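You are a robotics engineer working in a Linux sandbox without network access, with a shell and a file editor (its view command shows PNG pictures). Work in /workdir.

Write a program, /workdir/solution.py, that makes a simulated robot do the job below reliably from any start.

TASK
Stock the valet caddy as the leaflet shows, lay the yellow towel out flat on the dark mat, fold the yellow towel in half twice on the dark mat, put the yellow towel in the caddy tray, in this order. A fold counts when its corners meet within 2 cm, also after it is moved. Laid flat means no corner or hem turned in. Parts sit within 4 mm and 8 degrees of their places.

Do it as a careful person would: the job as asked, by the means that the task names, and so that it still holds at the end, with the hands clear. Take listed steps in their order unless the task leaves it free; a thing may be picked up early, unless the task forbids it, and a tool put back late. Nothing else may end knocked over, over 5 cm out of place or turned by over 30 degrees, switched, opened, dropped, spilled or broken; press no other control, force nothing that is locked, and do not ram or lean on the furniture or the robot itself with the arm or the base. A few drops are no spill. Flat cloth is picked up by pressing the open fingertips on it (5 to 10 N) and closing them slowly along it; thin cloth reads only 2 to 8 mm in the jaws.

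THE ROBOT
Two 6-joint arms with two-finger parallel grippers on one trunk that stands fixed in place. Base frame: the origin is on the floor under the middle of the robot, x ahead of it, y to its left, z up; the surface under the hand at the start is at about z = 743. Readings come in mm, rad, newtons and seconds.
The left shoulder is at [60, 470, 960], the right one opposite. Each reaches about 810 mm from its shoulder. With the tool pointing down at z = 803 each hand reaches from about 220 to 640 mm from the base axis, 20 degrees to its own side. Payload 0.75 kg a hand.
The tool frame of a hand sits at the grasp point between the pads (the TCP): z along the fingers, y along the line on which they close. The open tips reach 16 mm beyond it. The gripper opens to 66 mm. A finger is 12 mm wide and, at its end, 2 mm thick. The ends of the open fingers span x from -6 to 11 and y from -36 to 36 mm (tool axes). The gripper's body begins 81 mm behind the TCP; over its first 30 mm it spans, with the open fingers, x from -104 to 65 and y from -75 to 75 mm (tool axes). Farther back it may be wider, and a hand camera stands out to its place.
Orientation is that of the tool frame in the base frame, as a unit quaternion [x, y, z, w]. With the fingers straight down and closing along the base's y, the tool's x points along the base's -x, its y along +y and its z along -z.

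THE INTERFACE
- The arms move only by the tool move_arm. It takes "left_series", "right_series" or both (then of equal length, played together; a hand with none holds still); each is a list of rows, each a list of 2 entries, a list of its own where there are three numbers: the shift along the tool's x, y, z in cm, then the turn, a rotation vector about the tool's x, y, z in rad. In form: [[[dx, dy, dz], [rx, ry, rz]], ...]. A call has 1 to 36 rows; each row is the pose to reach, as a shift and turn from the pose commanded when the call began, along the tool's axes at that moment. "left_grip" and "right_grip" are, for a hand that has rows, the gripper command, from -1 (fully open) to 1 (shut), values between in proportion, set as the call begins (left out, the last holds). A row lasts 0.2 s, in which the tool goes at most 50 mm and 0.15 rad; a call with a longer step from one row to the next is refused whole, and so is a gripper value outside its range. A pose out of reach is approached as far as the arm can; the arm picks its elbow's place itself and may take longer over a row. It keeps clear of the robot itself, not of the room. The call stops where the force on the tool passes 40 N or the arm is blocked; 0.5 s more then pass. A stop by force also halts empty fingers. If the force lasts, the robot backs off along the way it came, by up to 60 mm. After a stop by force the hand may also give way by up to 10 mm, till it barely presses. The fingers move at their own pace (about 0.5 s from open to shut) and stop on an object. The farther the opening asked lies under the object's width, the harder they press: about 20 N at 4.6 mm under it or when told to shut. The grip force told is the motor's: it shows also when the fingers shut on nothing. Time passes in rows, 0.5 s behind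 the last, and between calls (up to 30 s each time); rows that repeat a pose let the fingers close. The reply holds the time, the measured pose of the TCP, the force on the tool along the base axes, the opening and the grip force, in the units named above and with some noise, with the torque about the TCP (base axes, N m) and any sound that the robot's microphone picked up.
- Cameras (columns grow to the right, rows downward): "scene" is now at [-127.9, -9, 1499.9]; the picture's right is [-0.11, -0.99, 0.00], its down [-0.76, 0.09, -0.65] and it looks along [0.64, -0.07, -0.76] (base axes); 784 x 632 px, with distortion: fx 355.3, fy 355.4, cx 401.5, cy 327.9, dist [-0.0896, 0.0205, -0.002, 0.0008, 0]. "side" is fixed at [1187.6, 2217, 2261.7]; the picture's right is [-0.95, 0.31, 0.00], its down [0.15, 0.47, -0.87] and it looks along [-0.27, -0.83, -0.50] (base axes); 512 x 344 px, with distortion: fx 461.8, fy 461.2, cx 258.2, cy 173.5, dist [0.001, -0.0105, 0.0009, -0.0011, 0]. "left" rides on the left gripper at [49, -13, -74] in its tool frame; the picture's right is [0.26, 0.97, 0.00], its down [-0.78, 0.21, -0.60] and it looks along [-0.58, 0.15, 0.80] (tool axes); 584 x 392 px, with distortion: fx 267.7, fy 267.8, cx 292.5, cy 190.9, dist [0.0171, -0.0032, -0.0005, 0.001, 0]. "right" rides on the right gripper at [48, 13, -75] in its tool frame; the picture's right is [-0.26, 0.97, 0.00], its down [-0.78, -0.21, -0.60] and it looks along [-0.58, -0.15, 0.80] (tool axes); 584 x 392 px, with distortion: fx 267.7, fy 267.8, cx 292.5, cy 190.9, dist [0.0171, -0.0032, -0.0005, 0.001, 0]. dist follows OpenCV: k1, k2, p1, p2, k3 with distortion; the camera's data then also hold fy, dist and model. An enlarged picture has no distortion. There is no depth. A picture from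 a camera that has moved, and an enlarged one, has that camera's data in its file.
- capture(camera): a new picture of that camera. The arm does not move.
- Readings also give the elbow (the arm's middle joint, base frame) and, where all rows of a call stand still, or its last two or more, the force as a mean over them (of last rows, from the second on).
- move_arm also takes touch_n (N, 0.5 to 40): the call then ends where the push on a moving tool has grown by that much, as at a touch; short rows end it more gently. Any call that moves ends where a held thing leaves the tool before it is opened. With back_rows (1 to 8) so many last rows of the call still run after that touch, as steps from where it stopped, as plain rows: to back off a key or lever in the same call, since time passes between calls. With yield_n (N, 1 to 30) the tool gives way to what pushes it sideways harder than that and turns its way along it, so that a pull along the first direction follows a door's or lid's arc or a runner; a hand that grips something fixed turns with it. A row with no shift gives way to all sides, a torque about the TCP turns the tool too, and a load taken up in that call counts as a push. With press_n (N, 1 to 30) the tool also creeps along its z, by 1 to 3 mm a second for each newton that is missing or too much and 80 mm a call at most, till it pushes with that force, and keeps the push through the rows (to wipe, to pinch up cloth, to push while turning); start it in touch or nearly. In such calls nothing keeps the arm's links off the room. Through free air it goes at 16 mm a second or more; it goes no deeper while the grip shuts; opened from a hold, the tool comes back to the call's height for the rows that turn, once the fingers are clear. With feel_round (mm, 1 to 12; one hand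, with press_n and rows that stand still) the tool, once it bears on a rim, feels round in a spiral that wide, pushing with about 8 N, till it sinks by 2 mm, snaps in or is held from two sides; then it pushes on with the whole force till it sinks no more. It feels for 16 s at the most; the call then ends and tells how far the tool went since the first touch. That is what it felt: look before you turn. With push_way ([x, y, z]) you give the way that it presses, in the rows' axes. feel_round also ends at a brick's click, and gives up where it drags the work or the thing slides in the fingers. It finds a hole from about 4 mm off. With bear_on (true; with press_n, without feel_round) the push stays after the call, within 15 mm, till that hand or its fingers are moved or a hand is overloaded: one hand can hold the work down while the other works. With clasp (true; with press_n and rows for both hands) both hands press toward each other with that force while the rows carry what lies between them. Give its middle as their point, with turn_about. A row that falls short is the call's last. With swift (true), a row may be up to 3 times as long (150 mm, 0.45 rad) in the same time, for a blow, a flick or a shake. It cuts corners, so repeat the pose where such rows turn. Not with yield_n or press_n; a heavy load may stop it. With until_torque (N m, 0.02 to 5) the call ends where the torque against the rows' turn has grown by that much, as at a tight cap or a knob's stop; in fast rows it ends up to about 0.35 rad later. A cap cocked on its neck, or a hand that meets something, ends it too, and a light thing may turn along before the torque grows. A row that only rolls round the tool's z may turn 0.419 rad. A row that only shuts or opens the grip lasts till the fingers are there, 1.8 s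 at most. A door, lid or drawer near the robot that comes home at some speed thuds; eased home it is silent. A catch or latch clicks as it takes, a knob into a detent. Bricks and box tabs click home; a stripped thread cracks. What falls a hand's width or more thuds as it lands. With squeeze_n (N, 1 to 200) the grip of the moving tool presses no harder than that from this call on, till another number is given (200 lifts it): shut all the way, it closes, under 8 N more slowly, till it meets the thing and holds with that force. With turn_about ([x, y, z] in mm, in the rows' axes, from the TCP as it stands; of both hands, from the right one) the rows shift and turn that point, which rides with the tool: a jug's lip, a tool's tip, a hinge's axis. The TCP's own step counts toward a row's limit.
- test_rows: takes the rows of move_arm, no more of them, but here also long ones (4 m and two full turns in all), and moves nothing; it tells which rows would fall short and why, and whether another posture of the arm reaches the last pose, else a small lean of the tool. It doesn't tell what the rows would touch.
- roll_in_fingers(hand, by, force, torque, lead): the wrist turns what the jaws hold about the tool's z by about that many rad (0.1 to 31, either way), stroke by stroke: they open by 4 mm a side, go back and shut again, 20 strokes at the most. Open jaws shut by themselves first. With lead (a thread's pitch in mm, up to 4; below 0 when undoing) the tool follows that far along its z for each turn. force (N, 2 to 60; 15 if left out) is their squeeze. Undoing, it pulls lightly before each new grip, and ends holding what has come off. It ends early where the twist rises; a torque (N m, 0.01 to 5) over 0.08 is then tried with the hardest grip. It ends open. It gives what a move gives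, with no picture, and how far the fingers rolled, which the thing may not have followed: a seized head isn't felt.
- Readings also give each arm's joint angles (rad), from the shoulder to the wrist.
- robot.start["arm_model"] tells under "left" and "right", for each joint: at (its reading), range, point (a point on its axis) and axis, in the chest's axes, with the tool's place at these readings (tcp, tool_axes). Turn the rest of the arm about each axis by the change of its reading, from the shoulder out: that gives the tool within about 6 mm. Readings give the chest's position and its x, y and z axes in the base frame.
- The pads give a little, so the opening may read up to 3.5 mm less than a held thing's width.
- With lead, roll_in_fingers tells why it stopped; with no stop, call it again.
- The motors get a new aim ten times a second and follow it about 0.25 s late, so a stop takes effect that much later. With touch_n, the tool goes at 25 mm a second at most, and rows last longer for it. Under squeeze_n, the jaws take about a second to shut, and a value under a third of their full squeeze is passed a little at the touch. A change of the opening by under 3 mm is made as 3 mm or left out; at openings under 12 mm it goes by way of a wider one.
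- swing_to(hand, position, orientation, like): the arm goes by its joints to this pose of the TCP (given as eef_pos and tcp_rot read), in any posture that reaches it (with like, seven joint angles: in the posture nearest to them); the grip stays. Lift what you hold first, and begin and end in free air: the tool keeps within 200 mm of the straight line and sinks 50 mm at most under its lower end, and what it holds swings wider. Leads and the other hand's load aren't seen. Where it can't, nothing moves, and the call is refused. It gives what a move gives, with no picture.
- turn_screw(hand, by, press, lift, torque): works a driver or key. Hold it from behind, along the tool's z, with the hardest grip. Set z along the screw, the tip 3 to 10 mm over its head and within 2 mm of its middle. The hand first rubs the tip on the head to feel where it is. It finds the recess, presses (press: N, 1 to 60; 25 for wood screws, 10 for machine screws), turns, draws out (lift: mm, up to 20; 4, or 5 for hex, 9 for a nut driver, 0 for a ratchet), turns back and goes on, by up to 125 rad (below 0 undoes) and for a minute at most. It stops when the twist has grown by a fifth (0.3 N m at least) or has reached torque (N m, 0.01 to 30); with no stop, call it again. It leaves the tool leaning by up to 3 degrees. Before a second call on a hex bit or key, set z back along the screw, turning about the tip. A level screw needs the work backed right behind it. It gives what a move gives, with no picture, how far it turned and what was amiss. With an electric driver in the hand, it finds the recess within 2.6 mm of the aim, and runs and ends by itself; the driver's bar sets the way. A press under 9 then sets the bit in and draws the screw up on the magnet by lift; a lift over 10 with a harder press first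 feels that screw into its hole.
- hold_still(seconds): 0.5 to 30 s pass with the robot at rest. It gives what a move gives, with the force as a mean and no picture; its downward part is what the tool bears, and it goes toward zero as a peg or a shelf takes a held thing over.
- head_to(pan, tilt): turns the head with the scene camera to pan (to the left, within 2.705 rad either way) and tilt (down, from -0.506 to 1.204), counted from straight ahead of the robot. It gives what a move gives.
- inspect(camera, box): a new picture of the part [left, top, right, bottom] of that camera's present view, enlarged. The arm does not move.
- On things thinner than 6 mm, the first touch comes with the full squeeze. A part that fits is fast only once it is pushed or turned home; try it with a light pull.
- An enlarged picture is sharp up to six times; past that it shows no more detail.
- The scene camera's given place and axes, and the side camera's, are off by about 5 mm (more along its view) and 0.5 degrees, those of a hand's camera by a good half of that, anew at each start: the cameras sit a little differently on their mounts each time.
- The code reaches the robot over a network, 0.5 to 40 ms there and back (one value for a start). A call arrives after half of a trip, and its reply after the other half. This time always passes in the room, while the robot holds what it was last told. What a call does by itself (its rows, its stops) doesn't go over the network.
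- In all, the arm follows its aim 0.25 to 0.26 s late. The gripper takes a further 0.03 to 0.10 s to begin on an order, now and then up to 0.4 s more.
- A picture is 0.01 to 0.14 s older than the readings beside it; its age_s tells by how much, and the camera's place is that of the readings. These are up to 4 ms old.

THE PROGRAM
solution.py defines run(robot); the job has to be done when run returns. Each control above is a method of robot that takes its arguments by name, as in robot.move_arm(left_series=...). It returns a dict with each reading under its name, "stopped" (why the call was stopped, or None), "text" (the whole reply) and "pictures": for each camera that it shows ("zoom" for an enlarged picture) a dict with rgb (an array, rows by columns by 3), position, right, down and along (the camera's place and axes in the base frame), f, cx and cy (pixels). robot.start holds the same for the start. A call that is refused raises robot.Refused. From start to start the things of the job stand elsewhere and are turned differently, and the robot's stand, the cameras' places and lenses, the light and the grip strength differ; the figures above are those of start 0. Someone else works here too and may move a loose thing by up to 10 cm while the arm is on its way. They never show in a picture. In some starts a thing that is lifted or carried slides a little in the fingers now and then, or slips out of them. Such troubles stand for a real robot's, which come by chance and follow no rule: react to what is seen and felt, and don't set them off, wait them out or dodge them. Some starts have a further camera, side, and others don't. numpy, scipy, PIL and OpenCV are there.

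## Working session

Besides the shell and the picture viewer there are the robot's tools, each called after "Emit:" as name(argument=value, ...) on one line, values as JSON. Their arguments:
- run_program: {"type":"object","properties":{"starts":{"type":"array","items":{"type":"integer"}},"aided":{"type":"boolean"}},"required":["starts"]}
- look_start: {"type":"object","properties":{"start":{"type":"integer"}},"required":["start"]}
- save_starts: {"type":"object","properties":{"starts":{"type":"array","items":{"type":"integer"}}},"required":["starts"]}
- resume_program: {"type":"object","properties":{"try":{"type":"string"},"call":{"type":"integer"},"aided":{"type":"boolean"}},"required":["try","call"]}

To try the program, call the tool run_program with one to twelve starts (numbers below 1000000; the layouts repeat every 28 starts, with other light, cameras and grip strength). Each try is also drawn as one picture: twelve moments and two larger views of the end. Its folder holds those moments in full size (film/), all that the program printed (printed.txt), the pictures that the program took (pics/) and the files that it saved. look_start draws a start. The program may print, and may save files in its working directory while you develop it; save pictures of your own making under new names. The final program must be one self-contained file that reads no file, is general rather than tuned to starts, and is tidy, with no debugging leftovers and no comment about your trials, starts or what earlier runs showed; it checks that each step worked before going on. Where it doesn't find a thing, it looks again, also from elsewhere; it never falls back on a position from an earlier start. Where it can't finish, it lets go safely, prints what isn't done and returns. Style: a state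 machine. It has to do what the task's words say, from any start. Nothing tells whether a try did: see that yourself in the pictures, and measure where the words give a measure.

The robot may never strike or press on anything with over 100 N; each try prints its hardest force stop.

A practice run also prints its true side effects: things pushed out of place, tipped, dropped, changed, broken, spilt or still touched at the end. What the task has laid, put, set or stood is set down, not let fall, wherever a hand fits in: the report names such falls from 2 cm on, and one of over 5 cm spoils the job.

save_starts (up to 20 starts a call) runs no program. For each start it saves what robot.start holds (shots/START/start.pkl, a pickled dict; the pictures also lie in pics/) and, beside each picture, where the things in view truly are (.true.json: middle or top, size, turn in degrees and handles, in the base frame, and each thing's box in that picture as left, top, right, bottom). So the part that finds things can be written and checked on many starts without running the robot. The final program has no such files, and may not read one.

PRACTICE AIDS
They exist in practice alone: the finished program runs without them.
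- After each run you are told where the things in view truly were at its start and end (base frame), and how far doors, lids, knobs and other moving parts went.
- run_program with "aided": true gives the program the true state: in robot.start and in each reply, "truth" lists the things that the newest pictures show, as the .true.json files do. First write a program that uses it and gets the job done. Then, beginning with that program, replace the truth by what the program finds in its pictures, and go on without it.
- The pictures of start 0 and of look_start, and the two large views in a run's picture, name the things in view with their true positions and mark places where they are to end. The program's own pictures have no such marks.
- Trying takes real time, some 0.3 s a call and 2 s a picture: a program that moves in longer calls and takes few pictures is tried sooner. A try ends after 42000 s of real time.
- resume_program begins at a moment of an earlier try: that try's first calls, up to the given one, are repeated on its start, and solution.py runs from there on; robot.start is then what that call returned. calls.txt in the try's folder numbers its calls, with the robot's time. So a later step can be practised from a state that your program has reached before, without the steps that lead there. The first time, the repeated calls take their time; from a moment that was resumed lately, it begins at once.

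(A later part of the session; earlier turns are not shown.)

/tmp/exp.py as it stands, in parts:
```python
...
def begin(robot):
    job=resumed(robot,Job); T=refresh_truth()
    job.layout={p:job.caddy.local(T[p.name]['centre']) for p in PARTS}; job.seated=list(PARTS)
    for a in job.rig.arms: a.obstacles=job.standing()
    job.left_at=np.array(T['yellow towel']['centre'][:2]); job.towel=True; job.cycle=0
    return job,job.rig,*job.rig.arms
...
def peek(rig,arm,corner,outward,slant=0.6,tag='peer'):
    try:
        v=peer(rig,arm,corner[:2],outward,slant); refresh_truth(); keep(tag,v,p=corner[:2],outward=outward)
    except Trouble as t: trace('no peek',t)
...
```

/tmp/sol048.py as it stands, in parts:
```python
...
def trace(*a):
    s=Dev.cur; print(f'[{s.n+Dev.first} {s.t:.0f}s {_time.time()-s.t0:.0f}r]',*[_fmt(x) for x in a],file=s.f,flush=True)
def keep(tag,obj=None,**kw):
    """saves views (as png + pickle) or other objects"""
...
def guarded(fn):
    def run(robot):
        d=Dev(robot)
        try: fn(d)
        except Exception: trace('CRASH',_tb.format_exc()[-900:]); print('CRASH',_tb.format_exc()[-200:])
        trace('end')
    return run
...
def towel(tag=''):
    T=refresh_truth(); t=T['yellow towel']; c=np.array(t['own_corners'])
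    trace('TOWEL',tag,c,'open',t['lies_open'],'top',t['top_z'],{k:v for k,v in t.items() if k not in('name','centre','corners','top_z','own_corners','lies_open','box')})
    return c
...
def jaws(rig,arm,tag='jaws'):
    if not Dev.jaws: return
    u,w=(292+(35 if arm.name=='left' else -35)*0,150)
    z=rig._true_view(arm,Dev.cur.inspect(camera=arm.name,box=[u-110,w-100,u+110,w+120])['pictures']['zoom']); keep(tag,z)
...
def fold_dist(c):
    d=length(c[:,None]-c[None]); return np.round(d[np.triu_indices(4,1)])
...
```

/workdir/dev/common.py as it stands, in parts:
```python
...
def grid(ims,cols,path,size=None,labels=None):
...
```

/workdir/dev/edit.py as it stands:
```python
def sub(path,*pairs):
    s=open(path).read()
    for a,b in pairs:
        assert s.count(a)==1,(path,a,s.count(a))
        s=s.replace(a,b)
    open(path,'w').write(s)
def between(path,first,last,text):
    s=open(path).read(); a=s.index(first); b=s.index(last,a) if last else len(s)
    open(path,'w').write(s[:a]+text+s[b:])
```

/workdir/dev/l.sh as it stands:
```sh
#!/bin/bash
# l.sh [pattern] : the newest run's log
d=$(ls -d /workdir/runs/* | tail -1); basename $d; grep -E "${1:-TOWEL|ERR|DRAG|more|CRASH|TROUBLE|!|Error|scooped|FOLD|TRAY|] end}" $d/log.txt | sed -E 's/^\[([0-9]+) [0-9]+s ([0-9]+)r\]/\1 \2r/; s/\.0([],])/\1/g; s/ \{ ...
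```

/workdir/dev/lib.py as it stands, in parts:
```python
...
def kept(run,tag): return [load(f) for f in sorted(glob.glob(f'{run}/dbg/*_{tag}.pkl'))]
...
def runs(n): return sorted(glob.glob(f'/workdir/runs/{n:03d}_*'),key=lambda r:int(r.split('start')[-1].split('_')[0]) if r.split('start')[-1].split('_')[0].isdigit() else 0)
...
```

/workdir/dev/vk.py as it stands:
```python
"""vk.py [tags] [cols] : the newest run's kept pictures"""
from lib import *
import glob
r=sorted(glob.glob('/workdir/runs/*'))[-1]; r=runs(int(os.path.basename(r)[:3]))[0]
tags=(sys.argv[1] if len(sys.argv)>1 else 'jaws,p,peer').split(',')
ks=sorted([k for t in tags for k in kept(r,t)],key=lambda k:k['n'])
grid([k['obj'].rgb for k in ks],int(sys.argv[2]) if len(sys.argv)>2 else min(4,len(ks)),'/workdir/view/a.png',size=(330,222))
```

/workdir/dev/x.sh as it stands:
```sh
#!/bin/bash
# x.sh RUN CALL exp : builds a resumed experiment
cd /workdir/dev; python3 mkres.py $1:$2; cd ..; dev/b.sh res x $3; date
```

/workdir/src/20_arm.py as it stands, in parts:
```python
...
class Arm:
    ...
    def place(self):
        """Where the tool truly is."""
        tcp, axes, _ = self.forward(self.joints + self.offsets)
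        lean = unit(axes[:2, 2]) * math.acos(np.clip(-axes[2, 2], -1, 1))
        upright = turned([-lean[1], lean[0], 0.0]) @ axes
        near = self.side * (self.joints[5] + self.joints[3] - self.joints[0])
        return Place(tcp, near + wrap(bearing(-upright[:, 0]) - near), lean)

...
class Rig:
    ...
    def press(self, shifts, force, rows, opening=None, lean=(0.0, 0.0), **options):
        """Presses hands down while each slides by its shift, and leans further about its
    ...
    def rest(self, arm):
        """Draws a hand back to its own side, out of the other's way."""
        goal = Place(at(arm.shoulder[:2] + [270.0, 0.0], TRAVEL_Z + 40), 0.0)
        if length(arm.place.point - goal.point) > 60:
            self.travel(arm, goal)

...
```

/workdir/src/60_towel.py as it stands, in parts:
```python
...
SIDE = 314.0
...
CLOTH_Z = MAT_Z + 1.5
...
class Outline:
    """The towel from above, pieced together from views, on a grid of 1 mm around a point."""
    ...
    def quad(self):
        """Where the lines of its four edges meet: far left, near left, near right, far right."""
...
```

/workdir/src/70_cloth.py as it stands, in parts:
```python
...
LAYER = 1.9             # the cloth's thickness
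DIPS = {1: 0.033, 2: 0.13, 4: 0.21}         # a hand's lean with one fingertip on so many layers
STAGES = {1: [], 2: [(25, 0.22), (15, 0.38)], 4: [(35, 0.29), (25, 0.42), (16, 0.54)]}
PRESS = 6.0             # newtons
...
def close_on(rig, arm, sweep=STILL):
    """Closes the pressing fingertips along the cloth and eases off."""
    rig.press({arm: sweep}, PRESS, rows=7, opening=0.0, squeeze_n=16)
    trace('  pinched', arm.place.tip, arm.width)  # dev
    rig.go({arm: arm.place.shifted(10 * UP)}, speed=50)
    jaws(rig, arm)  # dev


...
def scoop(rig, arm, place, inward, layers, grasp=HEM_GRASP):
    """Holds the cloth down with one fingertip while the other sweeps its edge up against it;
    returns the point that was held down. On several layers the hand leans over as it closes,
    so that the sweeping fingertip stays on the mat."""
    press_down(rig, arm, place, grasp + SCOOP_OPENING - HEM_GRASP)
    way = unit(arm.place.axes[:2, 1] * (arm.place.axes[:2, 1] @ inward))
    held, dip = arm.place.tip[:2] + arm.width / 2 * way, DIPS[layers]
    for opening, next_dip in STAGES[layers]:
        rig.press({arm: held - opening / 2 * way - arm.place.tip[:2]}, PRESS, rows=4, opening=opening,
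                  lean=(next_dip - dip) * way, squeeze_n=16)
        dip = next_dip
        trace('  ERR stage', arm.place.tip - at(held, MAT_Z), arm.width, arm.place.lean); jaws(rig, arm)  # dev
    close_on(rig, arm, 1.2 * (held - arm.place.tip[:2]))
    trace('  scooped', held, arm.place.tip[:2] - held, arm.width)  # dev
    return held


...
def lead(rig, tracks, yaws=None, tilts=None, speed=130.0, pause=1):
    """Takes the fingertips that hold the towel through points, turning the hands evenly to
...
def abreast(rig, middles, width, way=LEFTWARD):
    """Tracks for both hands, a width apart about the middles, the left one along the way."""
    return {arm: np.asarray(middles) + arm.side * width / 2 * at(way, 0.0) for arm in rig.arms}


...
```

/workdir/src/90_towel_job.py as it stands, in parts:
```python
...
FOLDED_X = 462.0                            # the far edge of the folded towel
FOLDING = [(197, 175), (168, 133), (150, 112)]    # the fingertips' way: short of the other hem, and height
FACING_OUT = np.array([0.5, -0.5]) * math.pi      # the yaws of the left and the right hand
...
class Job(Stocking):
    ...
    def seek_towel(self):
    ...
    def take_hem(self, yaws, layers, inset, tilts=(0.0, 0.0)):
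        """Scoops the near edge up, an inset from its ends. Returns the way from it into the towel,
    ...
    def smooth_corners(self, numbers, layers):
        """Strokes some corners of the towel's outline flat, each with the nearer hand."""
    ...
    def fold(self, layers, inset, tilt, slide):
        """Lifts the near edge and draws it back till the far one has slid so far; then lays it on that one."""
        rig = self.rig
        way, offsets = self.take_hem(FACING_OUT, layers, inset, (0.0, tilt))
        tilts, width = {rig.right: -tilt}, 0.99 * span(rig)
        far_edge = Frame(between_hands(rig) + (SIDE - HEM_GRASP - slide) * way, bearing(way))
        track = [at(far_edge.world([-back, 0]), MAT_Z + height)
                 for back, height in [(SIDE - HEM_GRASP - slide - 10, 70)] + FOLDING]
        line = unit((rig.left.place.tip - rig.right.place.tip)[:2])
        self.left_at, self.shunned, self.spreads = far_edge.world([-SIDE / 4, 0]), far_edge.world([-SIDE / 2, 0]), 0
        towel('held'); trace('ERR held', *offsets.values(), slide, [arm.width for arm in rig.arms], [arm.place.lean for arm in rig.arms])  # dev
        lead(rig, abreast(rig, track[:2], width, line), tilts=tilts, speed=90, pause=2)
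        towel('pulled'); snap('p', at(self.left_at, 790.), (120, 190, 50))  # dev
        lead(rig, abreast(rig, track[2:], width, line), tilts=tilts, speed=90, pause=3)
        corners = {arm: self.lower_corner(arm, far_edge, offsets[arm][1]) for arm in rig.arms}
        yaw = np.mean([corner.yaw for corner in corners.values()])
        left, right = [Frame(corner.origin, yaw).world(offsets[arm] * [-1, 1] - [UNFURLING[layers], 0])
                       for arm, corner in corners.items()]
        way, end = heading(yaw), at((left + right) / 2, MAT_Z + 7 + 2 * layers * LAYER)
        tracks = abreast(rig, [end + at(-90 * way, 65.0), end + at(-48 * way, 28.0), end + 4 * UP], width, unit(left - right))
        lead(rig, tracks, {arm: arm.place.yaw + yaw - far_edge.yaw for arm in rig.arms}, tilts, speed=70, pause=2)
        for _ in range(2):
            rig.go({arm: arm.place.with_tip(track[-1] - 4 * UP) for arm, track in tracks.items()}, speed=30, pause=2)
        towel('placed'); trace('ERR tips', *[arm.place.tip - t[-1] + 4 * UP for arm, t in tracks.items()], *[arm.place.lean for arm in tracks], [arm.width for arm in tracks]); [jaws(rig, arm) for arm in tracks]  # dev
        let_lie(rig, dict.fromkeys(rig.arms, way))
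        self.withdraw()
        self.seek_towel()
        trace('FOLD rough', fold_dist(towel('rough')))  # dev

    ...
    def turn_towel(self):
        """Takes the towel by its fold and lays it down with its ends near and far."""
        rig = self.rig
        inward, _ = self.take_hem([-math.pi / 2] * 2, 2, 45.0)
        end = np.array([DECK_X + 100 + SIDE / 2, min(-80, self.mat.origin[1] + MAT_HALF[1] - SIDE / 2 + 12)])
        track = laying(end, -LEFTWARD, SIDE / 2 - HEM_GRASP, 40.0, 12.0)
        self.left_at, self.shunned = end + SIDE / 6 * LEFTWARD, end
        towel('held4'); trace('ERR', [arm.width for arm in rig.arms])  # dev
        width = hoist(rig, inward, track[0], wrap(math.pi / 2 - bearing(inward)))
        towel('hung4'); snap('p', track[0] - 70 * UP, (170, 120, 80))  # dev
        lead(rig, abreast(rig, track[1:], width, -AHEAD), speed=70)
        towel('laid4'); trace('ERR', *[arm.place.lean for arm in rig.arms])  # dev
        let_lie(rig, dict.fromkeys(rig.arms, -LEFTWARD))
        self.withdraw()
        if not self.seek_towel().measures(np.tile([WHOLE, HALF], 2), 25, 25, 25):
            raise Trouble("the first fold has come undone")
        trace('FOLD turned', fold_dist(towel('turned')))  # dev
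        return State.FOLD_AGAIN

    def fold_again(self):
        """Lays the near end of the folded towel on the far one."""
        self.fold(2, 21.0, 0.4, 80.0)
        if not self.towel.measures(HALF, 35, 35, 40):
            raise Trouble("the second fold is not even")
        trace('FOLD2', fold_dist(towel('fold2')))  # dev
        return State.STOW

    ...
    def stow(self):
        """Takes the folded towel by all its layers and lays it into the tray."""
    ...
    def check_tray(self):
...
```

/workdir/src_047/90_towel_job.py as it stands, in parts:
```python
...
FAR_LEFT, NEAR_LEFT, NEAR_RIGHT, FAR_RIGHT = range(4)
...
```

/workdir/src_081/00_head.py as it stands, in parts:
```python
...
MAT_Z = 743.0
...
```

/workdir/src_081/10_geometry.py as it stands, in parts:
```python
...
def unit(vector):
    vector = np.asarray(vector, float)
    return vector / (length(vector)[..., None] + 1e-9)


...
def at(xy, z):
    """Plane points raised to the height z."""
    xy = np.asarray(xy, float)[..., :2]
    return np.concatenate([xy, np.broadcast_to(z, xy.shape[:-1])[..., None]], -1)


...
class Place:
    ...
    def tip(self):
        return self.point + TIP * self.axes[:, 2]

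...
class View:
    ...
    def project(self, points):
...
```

View /workdir/view/a.png

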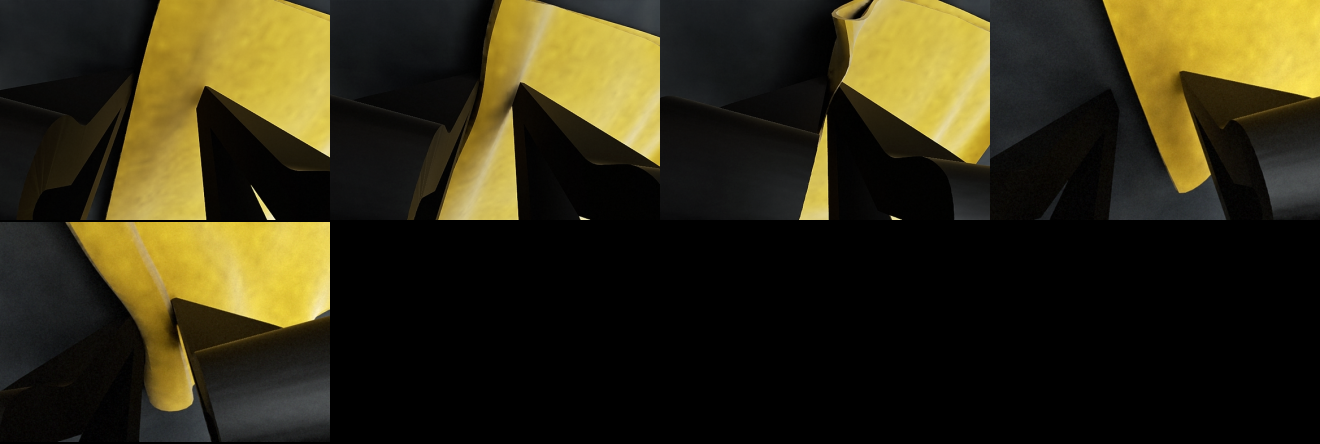

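```bash
cd /workdir; python3 - <<'EOF'
import sys; sys.path.insert(0,'/workdir/dev')
from edit import *
C='/workdir/src/70_cloth.py'
sub(C,("{1: 0.033, 2: 0.13, 4: 0.21}","{1: 0.033, 2: 0.085, 4: 0.145}"),
("2: [(25, 0.22), (15, 0.38)], 4: [(35, 0.29), (25, 0.42), (16, 0.54)]","2: [(26, 0.14), (16, 0.25)], 4: [(37, 0.2), (28, 0.27), (20, 0.37), (13, 0.5)]"))
EOF
dev/x.sh 057_start25 735 x7
```

```text
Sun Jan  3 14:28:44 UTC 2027
```

Emit:
resume_program(try="057_start25", call=735, aided=true)

```text
start 25: the program ran to its end; ended at 1324 s after 98 calls; force stops 0; side effects: valet towel is still touched; picture: runs/084_start25/film.png
truly, at the start (base frame, mm): valet caddy middle [513.0, -365.0, 760.0], turned -12.0 degrees; glass cleaner bottle middle [269.0, 479.0, 800.0], turned -76.0 degrees; wax bottle middle [342.0, 296.0, 800.0], turned -97.0 degrees; wheel cleaner bottle middle [330.0, 376.0, 800.0], turned -14.0 degrees; touch-up paint stick middle [415.0, 500.0, 782.0], turned -47.0 degrees; lacquer stick middle [256.0, 340.0, 782.0], turned -54.0 degrees; door seal stick middle [331.0, 453.0, 782.0], turned 34.0 degrees; lock oil stick middle [273.0, 421.0, 782.0], turned -161.0 degrees; yellow towel middle [552.0, 447.0, 755.0], its own corners [[557.0, 467.0, 741.0], [617.0, 397.0, 741.0], [540.0, 395.0, 753.0], [470.0, 579.0, 741.0]], 29% lying open; dark mat top [435.0, 40.0, 743.0], turned -90.0 degrees; caddy tray top [501.0, -423.0, 744.0], turned -12.0 degrees
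truly, at the end (base frame, mm): valet caddy middle [513.0, -365.0, 760.0], turned -12.0 degrees; glass cleaner bottle middle [471.0, -227.0, 808.0], turned -130.0 degrees; wax bottle middle [539.0, -241.0, 808.0], turned 67.0 degrees; wheel cleaner bottle middle [606.0, -255.0, 808.0], turned -84.0 degrees; touch-up paint stick middle [452.0, -284.0, 790.0], turned -146.0 degrees; lacquer stick middle [502.0, -293.0, 790.0], turned 38.0 degrees; door seal stick middle [552.0, -303.0, 790.0], turned -10.0 degrees; lock oil stick middle [602.0, -313.0, 790.0], turned 176.0 degrees; yellow towel middle [403.0, -30.0, 771.0], its own corners [[360.0, 70.0, 847.0], [519.0, 43.0, 754.0], [523.0, 35.0, 753.0], [366.0, 57.0, 854.0]], 32% lying open; dark mat top [435.0, 40.0, 743.0], turned -90.0 degrees; caddy tray top [501.0, -423.0, 744.0], turned -12.0 degrees; valet leaflet middle [797.0, -66.0, 873.0], turned -84.0 degrees
CRASH ^^^^^^^^^^^^^^^^^^^^^^^^^^^^^
  File "solution.py", line 2185, in lower_corner
    raise Trouble("the towel's other hem is not to be seen")
<run_path>.Trouble: the towel's other hem is not to be seen
```

```bash
cd /workdir; dev/l.sh 'TOWEL|ERR|REL|CRASH|FOLD|TRAY|VARI|Trouble|!|scooped'; cd dev; python3 vk.py p,peer,jaws 4
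```

```text
084_start25
749 22r TOWEL begin [[462,202,746],[456,-106,751],[458,-106,753],[459,203,757]] open 0.49 top 759.00
758 52r   ERR stage [-18.1,1,2.7] 26.90 [0.14,0.01]
760 59r   ERR stage [0.61,3.64,3.5] 16.30 [0.26,0.02]
764 71r   scooped [329.1,167.7] [-3.44,2.34] 8.80
771 107r   ERR stage [-8.7,3.7,3.5] 26.40 [0.15,0.01]
773 113r   ERR stage [-13.4,3.9,3.3] 14.60 [0.25,0]
777 124r   scooped [332.2,-63.7] [2.7,-5.2] 9.40
778 125r TOWEL held4 [[460,202,746],[457,-105,753],[456,-112,753],[449,205,757]] open 0.45 top 774.00
778 125r ERR [8.80,9.40]
782 167r TOWEL hung4 [[280,73,764],[589,94,784],[595,103,800],[278,102,786]] open 0.10 top 939.00
786 189r TOWEL laid4 [[272,64,744],[584,55,755],[590,46,754],[271,46,757]] open 0.50 top 767.00
786 189r ERR [0.09,-0.18] [0.22,0.18]
799 222r TOWEL turned [[272,64,744],[584,55,755],[590,46,754],[271,47,757]] open 0.52 top 758.00
799 222r FOLD turned [312,319,21,11,313,319]
808 257r   ERR stage [-15,-0,2.9] 26.40 [0.14,0.01]
810 262r   ERR stage [-15.6,-0.8,3.3] 14.60 [0.24,0.03]
814 274r   scooped [296.2,48.1] [9.8,6.3] 2.40
821 309r   ERR stage [-10.9,1.4,5.8] 24.50 [0.14,0.4]
823 315r   ERR stage [-4.55,1.27,4.48] 15.00 [0.26,0.4]
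827 326r   scooped [297,-71.9] [-1.89,-1.67] 3.20
828 327r TOWEL held [[302,69,755],[584,55,755],[588,47,753],[305,56,763]] open 0.47 top 770.00
828 327r ERR held [28.8,-20.9] [28.6,21.3] 80.00 [2.40,3.20] [[0.25,0.02],[0.25,0.39]]
830 339r TOWEL pulled [[315,66,915],[519,43,755],[522,35,753],[318,52,922]] open 0.34 top 932.00
833 349r CRASH Traceback (most recent call last):
    raise Trouble("the towel's other hem is not to be seen")
<run_path>.Trouble: the towel's other hem is not to be seen
```

View /workdir/view/a.png

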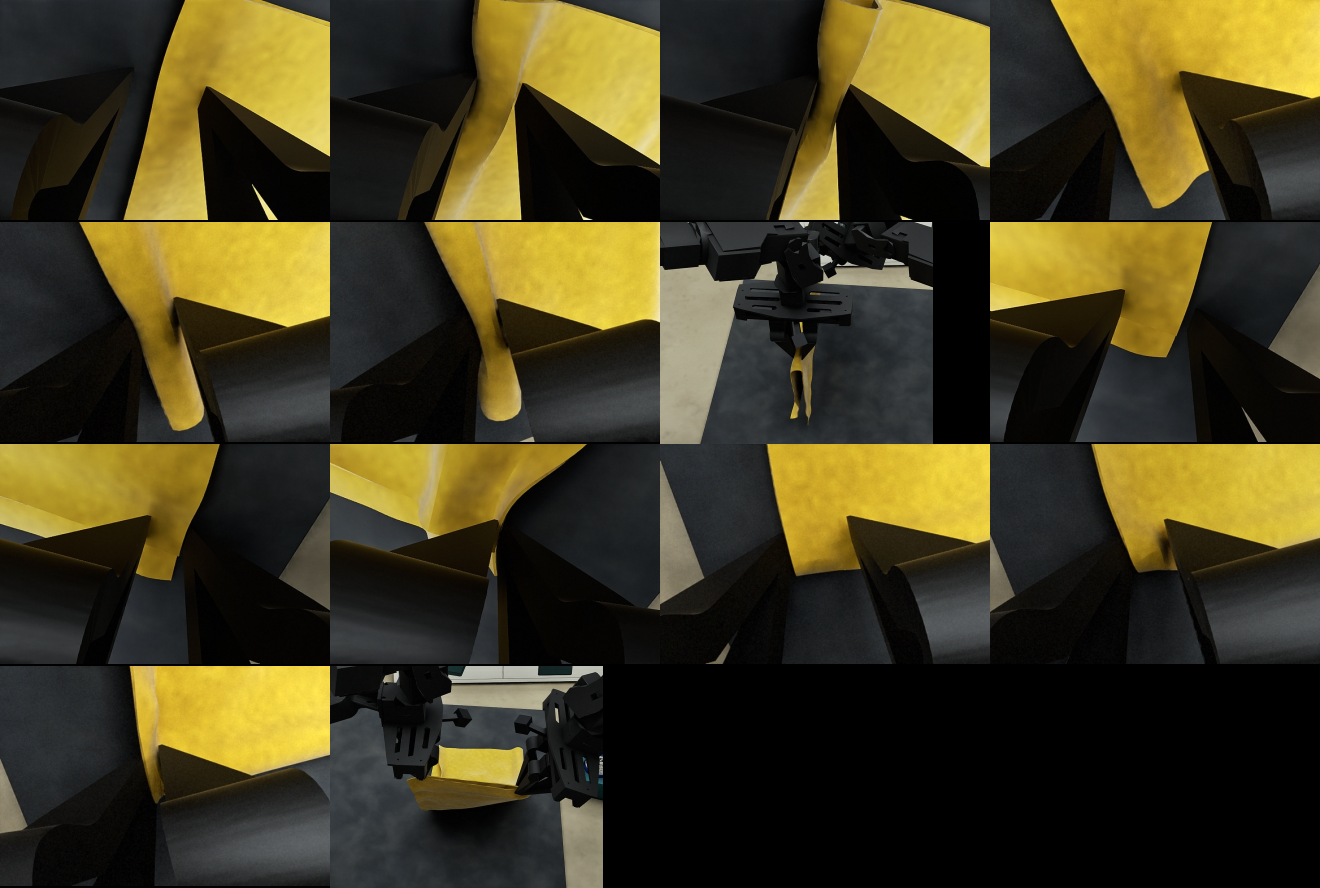

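```bash
cd /workdir/dev; grep -B3 -A3 lower ../runs/084_start25/log.txt | cut -c1-200 | head; python3 - <<'EOF'
from lib import *
r=runs(84)[0]
ims=[]
for k in kept(r,'lower'):
    v=k['obj']; im=v.rgb.copy(); p=v.project(at(k['guess'],CLOTH_Z)); cv2.circle(im,tuple(int(x) for x in p),4,(255,0,0),1); im[~v.free]//=2; ims.append(im)
    o=Outline([v],k['guess'],200); m=np.dstack([o.mask*255,o.seen*120,o.seen*0]).astype(np.uint8); cv2.circle(m,(200,200),3,(255,255,255)); ims.append(m[::-1,::-1].copy()); print(k['guess'],k['side'],v.origin)
grid(ims,2,'/workdir/view/a.png',size=(584,392))
EOF
```

```text
    self.fold(2, 21.0, 0.4, 80.0)
    ~~~~~~~~~^^^^^^^^^^^^^^^^^^^^
  File "solution.py", line 2162, in fold
    corners = {arm: self.lower_corner(arm, far_edge, offsets[arm][1]) for arm in rig.arms}
                    ~~~~~~~~~~~~~~~~~^^^^^^^^^^^^^^^^^^^^^^^^^^^^^^^^
  File "solution.py", line 2185, in lower_corner
    raise Trouble("the towel's other hem is not to be seen")
<run_path>.Trouble: the towel's other hem is not to be seen

[507.92  77.94] 1.0 [379.39   6.62 940.39]
```

View /workdir/view/a.png

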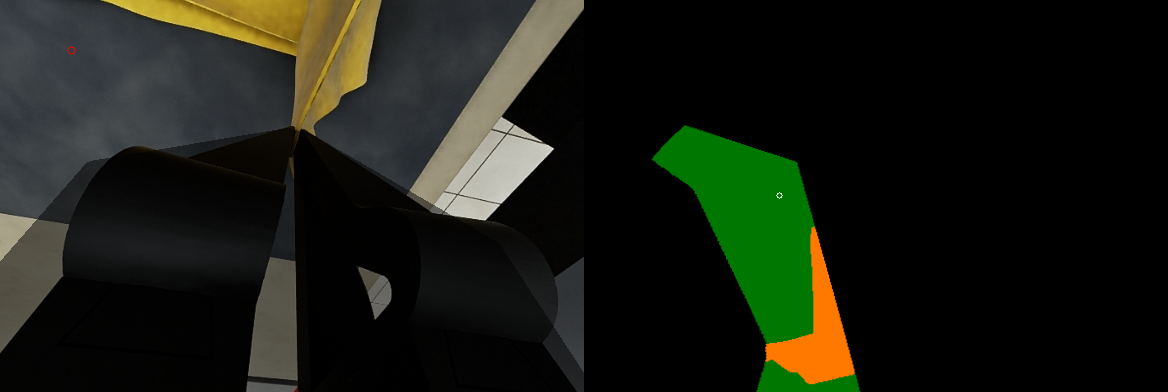

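```bash
cd /workdir; cat > /tmp/e.py <<'EOF'
import sys; sys.path.insert(0,'/workdir/dev')
from edit import *
C='/workdir/src/70_cloth.py'; J='/workdir/src/90_towel_job.py'
sub(C,("{1: 0.033, 2: 0.085, 4: 0.145}","{1: 0.033, 2: 0.135, 4: 0.2}"),
("2: [(26, 0.14), (16, 0.25)], 4: [(37, 0.2), (28, 0.27), (20, 0.37), (13, 0.5)]","2: [], 4: []"))
between(C,'    held, dip = arm.place.tip','    trace(\'  scooped','''    held, dip, width = arm.place.tip[:2] + arm.width / 2 * way, DIPS[layers], arm.width
    for opening, next_dip in STAGES[layers]:
        rig.press({arm: (width - opening) / 2 * way}, PRESS, rows=4, opening=opening,
                  lean=(next_dip - dip) * way, squeeze_n=16)
        dip, width = next_dip, opening
        trace('  ERR stage', arm.place.tip - at(held, MAT_Z), arm.width, arm.place.lean); jaws(rig, arm)  # dev
    close_on(rig, arm, (width / 2 + 4) * way)
''')
sub(J,("        lead(rig, abreast(rig, track[2:], width, line), tilts=tilts, speed=90, pause=3)",
"        lead(rig, abreast(rig, track[2:], width, line), tilts={rig.left: -0.22, rig.right: -max(tilt, 0.22)}, speed=90, pause=3)"),
("        way, offsets = self.take_hem(FACING_OUT, layers, inset, (0.0, tilt))\n",
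"        way = unit(np.array([1, -1, -1, 1]) @ self.towel.quad())\n        _, offsets = self.take_hem(FACING_OUT, layers, inset, (0.0, tilt))\n"))
EOF
python3 /tmp/e.py; cat > exp/x7.py <<'EOF'
def main(robot):
    job,rig,L,R=begin(robot)
    job.seek_towel(); towel('begin')
    job.fold_again(); rig.rest(R)
    q=job.towel.quad(); c=q[FAR_LEFT]; out=unit(c-q.mean(0)); peek(rig,L,c,out,0.3)
    job.smooth_corners([FAR_LEFT],4); trace('FOLD',fold_dist(towel('smoothed'))); rig.rest(R); peek(rig,L,c,out,0.3); job.seek_towel(); v=job.towel.views[-1]; keep('p',v)
    job.stow(); job.check_tray()
run=guarded(main)
EOF
dev/x.sh 084_start25 799 x7
```

```text
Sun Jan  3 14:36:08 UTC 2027
```

Emit:
resume_program(try="084_start25", call=799, aided=true)

```text
start 25: the program ran to its end; ended at 1322 s after 35 calls; force stops 0; side effects: valet towel is still touched; picture: runs/085_start25/film.png
truly, at the start (base frame, mm): valet caddy middle [513.0, -365.0, 760.0], turned -12.0 degrees; glass cleaner bottle middle [269.0, 479.0, 800.0], turned -76.0 degrees; wax bottle middle [342.0, 296.0, 800.0], turned -97.0 degrees; wheel cleaner bottle middle [330.0, 376.0, 800.0], turned -14.0 degrees; touch-up paint stick middle [415.0, 500.0, 782.0], turned -47.0 degrees; lacquer stick middle [256.0, 340.0, 782.0], turned -54.0 degrees; door seal stick middle [331.0, 453.0, 782.0], turned 34.0 degrees; lock oil stick middle [273.0, 421.0, 782.0], turned -161.0 degrees; yellow towel middle [552.0, 447.0, 755.0], its own corners [[557.0, 467.0, 741.0], [617.0, 397.0, 741.0], [540.0, 395.0, 753.0], [470.0, 579.0, 741.0]], 29% lying open; dark mat top [435.0, 40.0, 743.0], turned -90.0 degrees; caddy tray top [501.0, -423.0, 744.0], turned -12.0 degrees
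truly, at the end (base frame, mm): valet caddy middle [513.0, -365.0, 760.0], turned -12.0 degrees; glass cleaner bottle middle [471.0, -227.0, 808.0], turned -130.0 degrees; wax bottle middle [539.0, -241.0, 808.0], turned 67.0 degrees; wheel cleaner bottle middle [606.0, -255.0, 808.0], turned -84.0 degrees; touch-up paint stick middle [452.0, -284.0, 790.0], turned -146.0 degrees; lacquer stick middle [502.0, -293.0, 790.0], turned 38.0 degrees; door seal stick middle [552.0, -303.0, 790.0], turned -10.0 degrees; lock oil stick middle [602.0, -313.0, 790.0], turned 176.0 degrees; yellow towel middle [401.0, -18.0, 770.0], its own corners [[355.0, 58.0, 857.0], [526.0, 56.0, 754.0], [527.0, 47.0, 754.0], [357.0, 52.0, 860.0]], 33% lying open; dark mat top [435.0, 40.0, 743.0], turned -90.0 degrees; caddy tray top [501.0, -423.0, 744.0], turned -12.0 degrees; valet leaflet middle [797.0, -66.0, 873.0], turned -84.0 degrees
CRASH ^^^^^^^^^^^^^^^^^^^^^^^^^^^^^
  File "solution.py", line 2186, in lower_corner
    raise Trouble("the towel's other hem is not to be seen")
<run_path>.Trouble: the towel's other hem is not to be seen
```

```bash
cd /workdir; dev/l.sh 'TOWEL|ERR|REL|CRASH|FOLD|TRAY|VARI|Trouble|!|scooped'; cd dev; python3 vk.py p,peer,jaws,lower 4
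```

```text
085_start25
807 8r TOWEL begin [[272,64,744],[584,55,755],[590,46,754],[271,47,757]] open 0.52 top 758.00
814 29r    ! move_arm left hand out of reach, approached as far as the arm can: row 3 (row 3: the arm would meet the robot's body; short by 0.0 mm and 0.0 rad)
818 50r   scooped [296.2,47.9] [1.64,-0.13] 2.60
827 103r   scooped [298.3,-72] [1.13,-2.7] 10.20
828 104r TOWEL held [[295,58,765],[584,55,755],[588,44,754],[297,51,767]] open 0.47 top 771.00
828 104r ERR held [28.3,-21.1] [29.3,21] 80.00 [2.60,10.20] [[0.13,-0.01],[0.13,0.41]]
830 116r TOWEL pulled [[308,58,928],[526,56,754],[527,48,753],[309,52,930]] open 0.36 top 933.00
834 126r CRASH Traceback (most recent call last):
    raise Trouble("the towel's other hem is not to be seen")
<run_path>.Trouble: the towel's other hem is not to be seen
```

View /workdir/view/a.png

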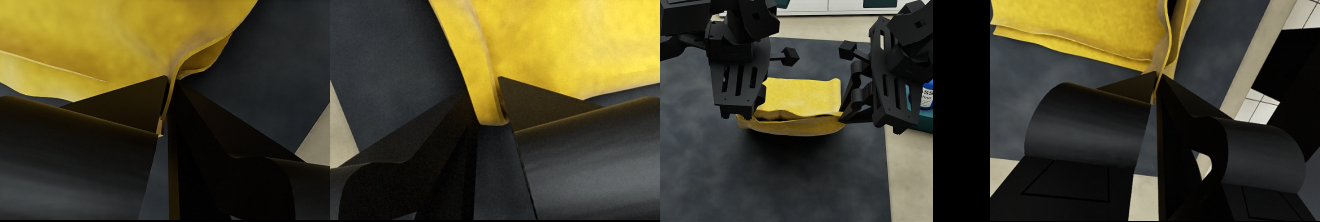

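```bash
cd /workdir; python3 - <<'EOF'
import sys; sys.path.insert(0,'/workdir/dev')
from edit import *
J='/workdir/src/90_towel_job.py'
sub(J,("(168, 133), (150, 112)]","(150, 112), (120, 92)]"),("DECK_X + 100 + SIDE / 2","DECK_X + 112 + SIDE / 2"))
EOF
dev/x.sh 084_start25 799 x7
```

```text
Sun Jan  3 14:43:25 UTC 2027
```

Emit:
resume_program(try="084_start25", call=799, aided=true)

```text
start 25: the program ran to its end; ended at 1327 s after 37 calls; force stops 0; side effects: valet glass is still touched; valet towel is still touched; picture: runs/086_start25/film.png
truly, at the start (base frame, mm): valet caddy middle [513.0, -365.0, 760.0], turned -12.0 degrees; glass cleaner bottle middle [269.0, 479.0, 800.0], turned -76.0 degrees; wax bottle middle [342.0, 296.0, 800.0], turned -97.0 degrees; wheel cleaner bottle middle [330.0, 376.0, 800.0], turned -14.0 degrees; touch-up paint stick middle [415.0, 500.0, 782.0], turned -47.0 degrees; lacquer stick middle [256.0, 340.0, 782.0], turned -54.0 degrees; door seal stick middle [331.0, 453.0, 782.0], turned 34.0 degrees; lock oil stick middle [273.0, 421.0, 782.0], turned -161.0 degrees; yellow towel middle [552.0, 447.0, 755.0], its own corners [[557.0, 467.0, 741.0], [617.0, 397.0, 741.0], [540.0, 395.0, 753.0], [470.0, 579.0, 741.0]], 29% lying open; dark mat top [435.0, 40.0, 743.0], turned -90.0 degrees; caddy tray top [501.0, -423.0, 744.0], turned -12.0 degrees
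truly, at the end (base frame, mm): valet caddy middle [516.0, -366.0, 760.0], turned -13.0 degrees; glass cleaner bottle middle [483.0, -229.0, 810.0], turned -130.0 degrees; wax bottle middle [543.0, -242.0, 808.0], turned 66.0 degrees; wheel cleaner bottle middle [610.0, -257.0, 808.0], turned -85.0 degrees; touch-up paint stick middle [456.0, -283.0, 790.0], turned -146.0 degrees; lacquer stick middle [506.0, -293.0, 790.0], turned 37.0 degrees; door seal stick middle [556.0, -304.0, 790.0], turned -11.0 degrees; lock oil stick middle [606.0, -315.0, 790.0], turned 175.0 degrees; yellow towel middle [447.0, -16.0, 751.0], its own corners [[493.0, 53.0, 770.0], [526.0, 57.0, 755.0], [529.0, 48.0, 751.0], [493.0, 48.0, 774.0]], 27% lying open; dark mat top [435.0, 40.0, 743.0], turned -90.0 degrees; caddy tray top [503.0, -424.0, 744.0], turned -13.0 degrees; valet leaflet middle [797.0, -66.0, 873.0], turned -84.0 degrees
CRASH )
    ~~~~~~^^^^^^^^^^^^^^^^^^^^^^^^^^^^^^^^^^^^^^^
  File "solution.py", line 499, in go
    raise Trouble(f"a move ended early: {stopped}")
<run_path>.Trouble: a move ended early: a hand fell short
```

```bash
cd /workdir; dev/l.sh 'TOWEL|ERR|REL|CRASH|FOLD|TRAY|VARI|Trouble|!|scooped'; cd dev; python3 vk.py p,peer,jaws,lower 4
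```

```text
086_start25
807 8r TOWEL begin [[272,64,744],[584,55,755],[590,46,754],[271,47,757]] open 0.52 top 758.00
818 52r   scooped [297.5,49.6] [2.37,-2.17] 2.40
827 111r   scooped [300.1,-71.1] [1.69,-4.73] 10.50
828 112r TOWEL held [[299,55,762],[584,54,755],[588,44,754],[299,50,765]] open 0.47 top 768.00
828 112r ERR held [29.6,-20.3] [31,21.9] 80.00 [2.40,10.50] [[0.13,-0.01],[0.13,0.4]]
830 126r TOWEL pulled [[310,56,925],[526,57,755],[529,48,752],[311,50,928]] open 0.36 top 932.00
834 139r ERR lower left [510.5,62] [533.5,59.6] 0.00 25
835 140r ERR lower right [508.1,-101.2] [532.6,-93.3] 0.00 45
836 156r CRASH Traceback (most recent call last):
    raise Trouble(f"a move ended early: {stopped}")
<run_path>.Trouble: a move ended early: a hand fell short
```

View /workdir/view/a.png

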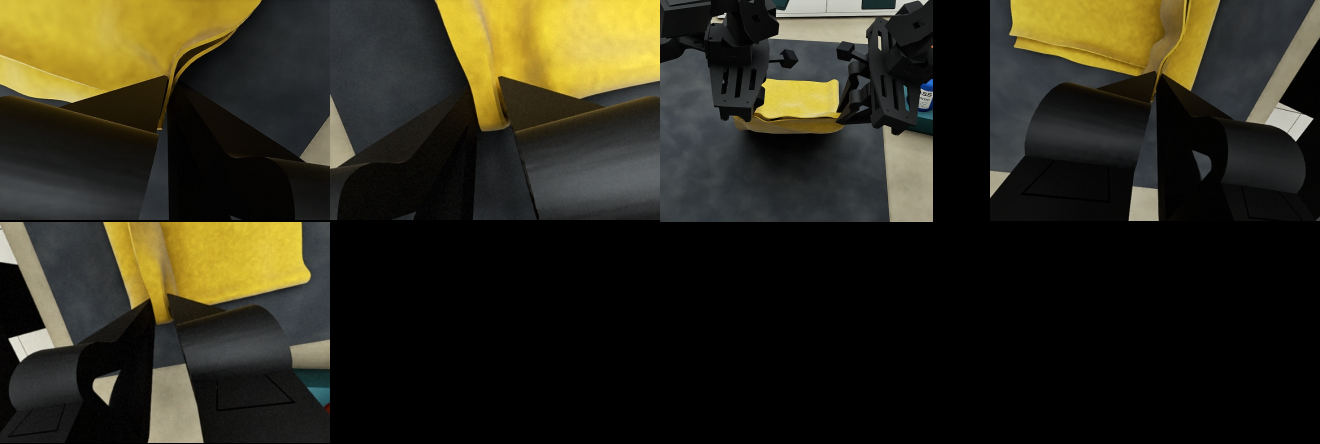

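```bash
cd /workdir; cat src/50_handling.py
```

```text
# ---------------------------------------------------------------- handling the parts

HOVER_Z = 905.0     # the open fingers clear the bottles


def hand_points(opening):
    """Points on the fingers, the camera and the gripper's body, in the tool's axes."""
    points = []
    for (z0, xs0, ys0), (z1, xs1, ys1) in zip(FINGER_SECTIONS, FINGER_SECTIONS[1:]):
        for share in np.linspace(0, 1, 5):
            xs, ys = (np.add(a, share * np.subtract(b, a)) for a, b in ((xs0, xs1), (ys0, ys1)))
            points += [[x, side * (opening / 2 + y), z0 + share * (z1 - z0)] for side in (1, -1)
                       for x in np.linspace(*xs, 3) for y in np.linspace(*ys, 3)]
    points += [[x, y, -62] for x in (35, 55, 75) for y in (-35, 0, 35)]
    points += [[x, y, -81] for x in np.linspace(-104, 65, 9) for y in np.linspace(-75, 75, 7)]
    return np.array(points)


def clearance(place, opening, standing):
    """How far the hand at a place stays from the robot's deck and the standing parts."""
    points, body = place.world(hand_points(opening)), place.world(BODY_POINTS)
    gaps = [np.maximum(body[:, 0] - DECK_X, body[:, 2] - DECK_Z) - 10]
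    for shape, foot in standing:
        apart, above = length(points[:, :2] - foot[:2]), points[:, 2] - foot[2]
        gaps += [np.maximum(apart - shape.radius, above - shape.height + shape.cap),
                 np.maximum(apart - shape.top_radius, above - shape.height)]
    return np.concatenate(gaps).min()


@dataclass
class Load:
    """How an upright part sits in the fingers: its foot in the tool's axes, and how far the
    tool leans along its heading."""
    part: Part
    foot: np.ndarray
    pitch: float

    @classmethod
    def planned(cls, part, pitch):
        return cls(part, part.shape.grip * np.array([math.sin(pitch), 0.0, math.cos(pitch)]), pitch)

    @property
    def shape(self):
        return self.part.shape

    @property
    def axis(self):
        return -np.array([math.sin(self.pitch), 0.0, math.cos(self.pitch)])

    @property
    def opening(self):
        return 2 * self.shape.radius + 11

    def place(self, foot, yaw):
        """The tool's place with the part upright on this foot."""
        place = Place(np.zeros(3), yaw, self.pitch * heading(yaw))
        return place.shifted(foot - place.world(self.foot))


def ranked_grips(arm, loads, foot, standing):
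    """Pairs of load and tool place for a part standing on this foot, the best first."""
    found = []
    for load, roll in itertools.product(loads, np.arange(-2.6, 2.61, 0.13)):
        place = load.place(foot, arm.azimuth(foot) + roll)
        gap = clearance(place, load.opening, standing)
        found.append((min(gap, 8) + 0.3 * min(gap, 25) - 20 * abs(load.pitch) - 0.7 * abs(roll), load, place))
    spare = at(10 * heading(arm.azimuth(foot)), 50.0)
    for _, load, place in sorted(found, key=lambda entry: -entry[0]):
        if arm.reaches(place, place.shifted(spare)):
            yield load, place


def best_grip(rig, arm, loads, foot, standing):
    for load, place in itertools.islice(ranked_grips(arm, loads, foot, standing), 60):
        if foot[0] > DECK_X + 90 or rig.allows(arm, place.shifted([-4.0, 0.0, 0.0])):
            trace('  grip gap', clearance(place, load.opening, standing), 'pitch', load.pitch, 'roll', place.yaw - arm.azimuth(foot))  # dev
            return load, place
    raise Trouble(f"the {arm.name} hand does not reach {np.round(foot)}")


def grips(part):
    return [Load.planned(part, pitch) for pitch in (0.0, 0.12, -0.12, 0.25, -0.25, 0.4, -0.4)]


def measure_held(view, tool, load, play):
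    """The load as the hand's picture shows it, however far it has slid along its axis and
    within some play across it; None if the part's edges do not show."""
    def changed(values, slide):
        foot = load.foot - (slide + values[3]) * load.axis + [values[0], values[2], 0.0]
        return replace(load, foot=foot, pitch=load.pitch + (values[0] - values[1]) / load.shape.height)

    def edges(moved):
        return part_edges(load.shape, tool.world(moved.foot), tool.axes @ moved.axis, view.origin)

    spans = [play, 2.5, play / 3, 3.5]
    fits = [(*fit_edges(view, lambda values: edges(changed(values, slide)), spans, load.part.colour), slide)
            for slide in (0, 6, -6, 12, 18, 24, 30, 36)]
    values, contrast, slide = max(fits, key=lambda fit: fit[1] * (1 - 0.005 * abs(fit[2])))
    trace('  held', values, slide, contrast)  # dev
    return replace(changed(values, slide), pitch=load.pitch) if contrast > 0.2 else None


def felt_load(arm):
    """The load as the fingers' opening tells it: as it was, slid down to its cap, or gone."""
    load, shape = arm.load, arm.load.shape
    if abs(arm.width - 2 * shape.radius) < 7:
        return load
    if abs(arm.width - 2 * shape.top_radius) < 6:
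        slide = max(shape.height - shape.cap + load.foot @ load.axis, 0.0)
        return replace(load, foot=load.foot - slide * load.axis)
    return None


def feel_load(arm):
    arm.load = felt_load(arm)
    if arm.load is None:
        raise Trouble("a part is not in the fingers")


def check_load(rig, arm, play=1.2):
    """Makes sure that the part is still in the fingers, and takes in how it sits there."""
    feel_load(arm)
    view = rig.look(arm)
    keep('held', view, tool=arm.place, load=(arm.load.foot, arm.load.pitch, arm.load.shape.height), part=arm.load.part.name)  # dev
    arm.load = measure_held(view, arm.place, arm.load, play) or arm.load
    return view


def pick_up(rig, arm, part, foot, loads, standing):
    """Takes an upright part, after a close look for it, and lifts it a little."""
    for _ in range(3):
        load, place = best_grip(rig, arm, loads, foot, standing)
        hover = arm.within_reach(place.at_height(HOVER_Z))
        rig.travel(arm, hover, height=HOVER_Z + 30, opening=load.opening, pause=2)
        view = rig.look(arm)
        xy, sure = find_parts([view], [part], foot[:2] - 110, foot[:2] + 110)[part]
        keep('hover', view, part=part.name, foot=foot)  # dev
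        seen = measure_standing(view, part, at(xy, foot[2])) if sure > 0.35 else None
        trace(part.colour, 'seen', sure, xy - foot[:2], None if seen is None else seen - foot)  # dev
        if seen is None:
            break
        moved, foot = length(seen - foot), seen
        if moved < 15:
            return grasp(rig, arm, load, foot, place.yaw)
    raise Trouble(f"the {part.name} is not where it was")


def grasp(rig, arm, load, foot, yaw):
    place = load.place(foot, yaw)
    above = place.at_height(foot[2] + load.shape.height + TIP + 10)
    rig.go({arm: above}, speed=80, pause=3)
    rig.settle(arm, above, within=2.0)
    if rig.move({arm: place}, touch_n=14, pause=2) and arm.place.point[2] > place.point[2] + 8:
        rig.go({arm: above}, speed=80)
        raise Trouble("the fingers met something on the way down")
    rig.settle(arm, place, within=2.0, tries=2)
    rig.stay([arm], 3, opening=0.0)
    up = UP @ arm.place.axes
    arm.load = Load(load.part, arm.place.local(foot) * [1, 0, 1], math.atan2(-up[0], -up[2]))
    trace('  shut', arm.width, arm.place.local(foot), up * 1000)  # dev
    rig.move({arm: arm.load.place(foot + 25 * UP, yaw)}, speed=80, pause=1)
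    check_load(rig, arm, play=4.0)


def carry(rig, arm, foot, yaw, standing, lowest=BENCH_Z + 25):
    """Brings the held part's foot to a point, as low as the standing parts allow."""
    load, here = arm.load, arm.place
    start = here.world(load.foot)
    shares = np.linspace(0, 1, 40)
    track = start + shares[:, None] * (foot - start)
    level = max(lowest, start[2], foot[2])
    for level in np.arange(level, BENCH_Z + 165, 15):
        places = [load.place(at(point, level), here.yaw + share * (yaw - here.yaw))
                  for point, share in zip(track, shares)]
        if (all(clearance(place, arm.width, standing) > 25 for place in places)
                and np.all(track[:, 0] > DECK_X + load.shape.radius + 20)
                and all(level > other[2] + shape.height + 22
                        or length(track[:, :2] - other[:2]).min() > shape.radius + load.shape.radius + 25
                        for shape, other in standing)):
            break
    path = [arm.within_reach(load.place(at(start, level), here.yaw)),
            arm.within_reach(load.place(at(foot, level), yaw)), load.place(foot, yaw)]
    trace('  carry at', level)  # dev
    for goal, speed in zip(path, (100, 180, 80)):
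        goal = goal.shifted(goal.axes @ (load.foot - arm.load.foot))
        if length(goal.point - arm.place.point) > 6:
            stopped = rig.move({arm: goal}, speed=speed, pause=2)
            feel_load(arm)
            if stopped:
                raise Trouble(f"a carry ended early: {stopped}")


def release(rig, arm):
    """Opens a little and draws the fingers straight up off the part."""
    load, arm.load = arm.load, None
    rig.stay([arm], 3, opening=load.opening - 2)
    here = arm.place
    rise = here.world(load.foot)[2] + load.shape.height + TIP + 15 - here.point[2]
    rig.go({arm: here.shifted(0.4 * rise * UP)}, speed=50)
    rig.go({arm: arm.within_reach(here.shifted(rise * UP))}, speed=100)
    rig.go({arm: arm.within_reach(here.at_height(HOVER_Z + 30))})


def set_down(rig, arm, spot, standing):
    """Stands the held part on a spot and lets go; returns its foot."""
    yaw = best_grip(rig, arm, [arm.load], spot, standing)[1].yaw
    carry(rig, arm, spot + 30 * UP, yaw, standing)
    check_load(rig, arm)
    rig.go({arm: arm.load.place(spot + 10 * UP, yaw)}, speed=50, pause=1)
    for _ in range(3):
        rig.move({arm: arm.load.place(spot - 3 * UP, yaw)}, touch_n=12, pause=2)
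        foot = arm.place.world(arm.load.foot)
        trace('  set', foot - spot, arm.force)  # dev
        if foot[2] < spot[2] + 3:
            break
    release(rig, arm)
    return at(foot, spot[2])


def sink_into(rig, arm, hole, yaw):
    """Lowers the held part into a hole; tells whether it went in and down to the bottom."""
    load, rim = arm.load, at(hole, BLOCK_Z)
    for height in (12, 6):
        rig.go({arm: load.place(rim + height * UP, yaw)}, speed=40, pause=3)
    rig.settle(arm, load.place(rim + 6 * UP, yaw), load.foot, within=0.8, tries=4)
    here = arm.place
    stopped = rig.move({arm: here.shifted(rim - 9 * UP - here.world(load.foot))}, touch_n=14, pause=2)
    trace('  enter', bool(stopped), arm.place.world(load.foot) - rim, arm.force)  # dev
    if arm.place.world(load.foot)[2] > BLOCK_Z - 4.5:
        return False
    for _ in range(3):
        stopped = rig.move({arm: load.place(at(hole, HOLE_Z), yaw)}, touch_n=14, pause=2)
        trace('  sink', bool(stopped), arm.place.world(load.foot) - rim, arm.force)  # dev
        if arm.place.world(load.foot)[2] < HOLE_Z + 6:
            break
    return arm.place.world(load.foot)[2] < HOLE_Z + 14
```

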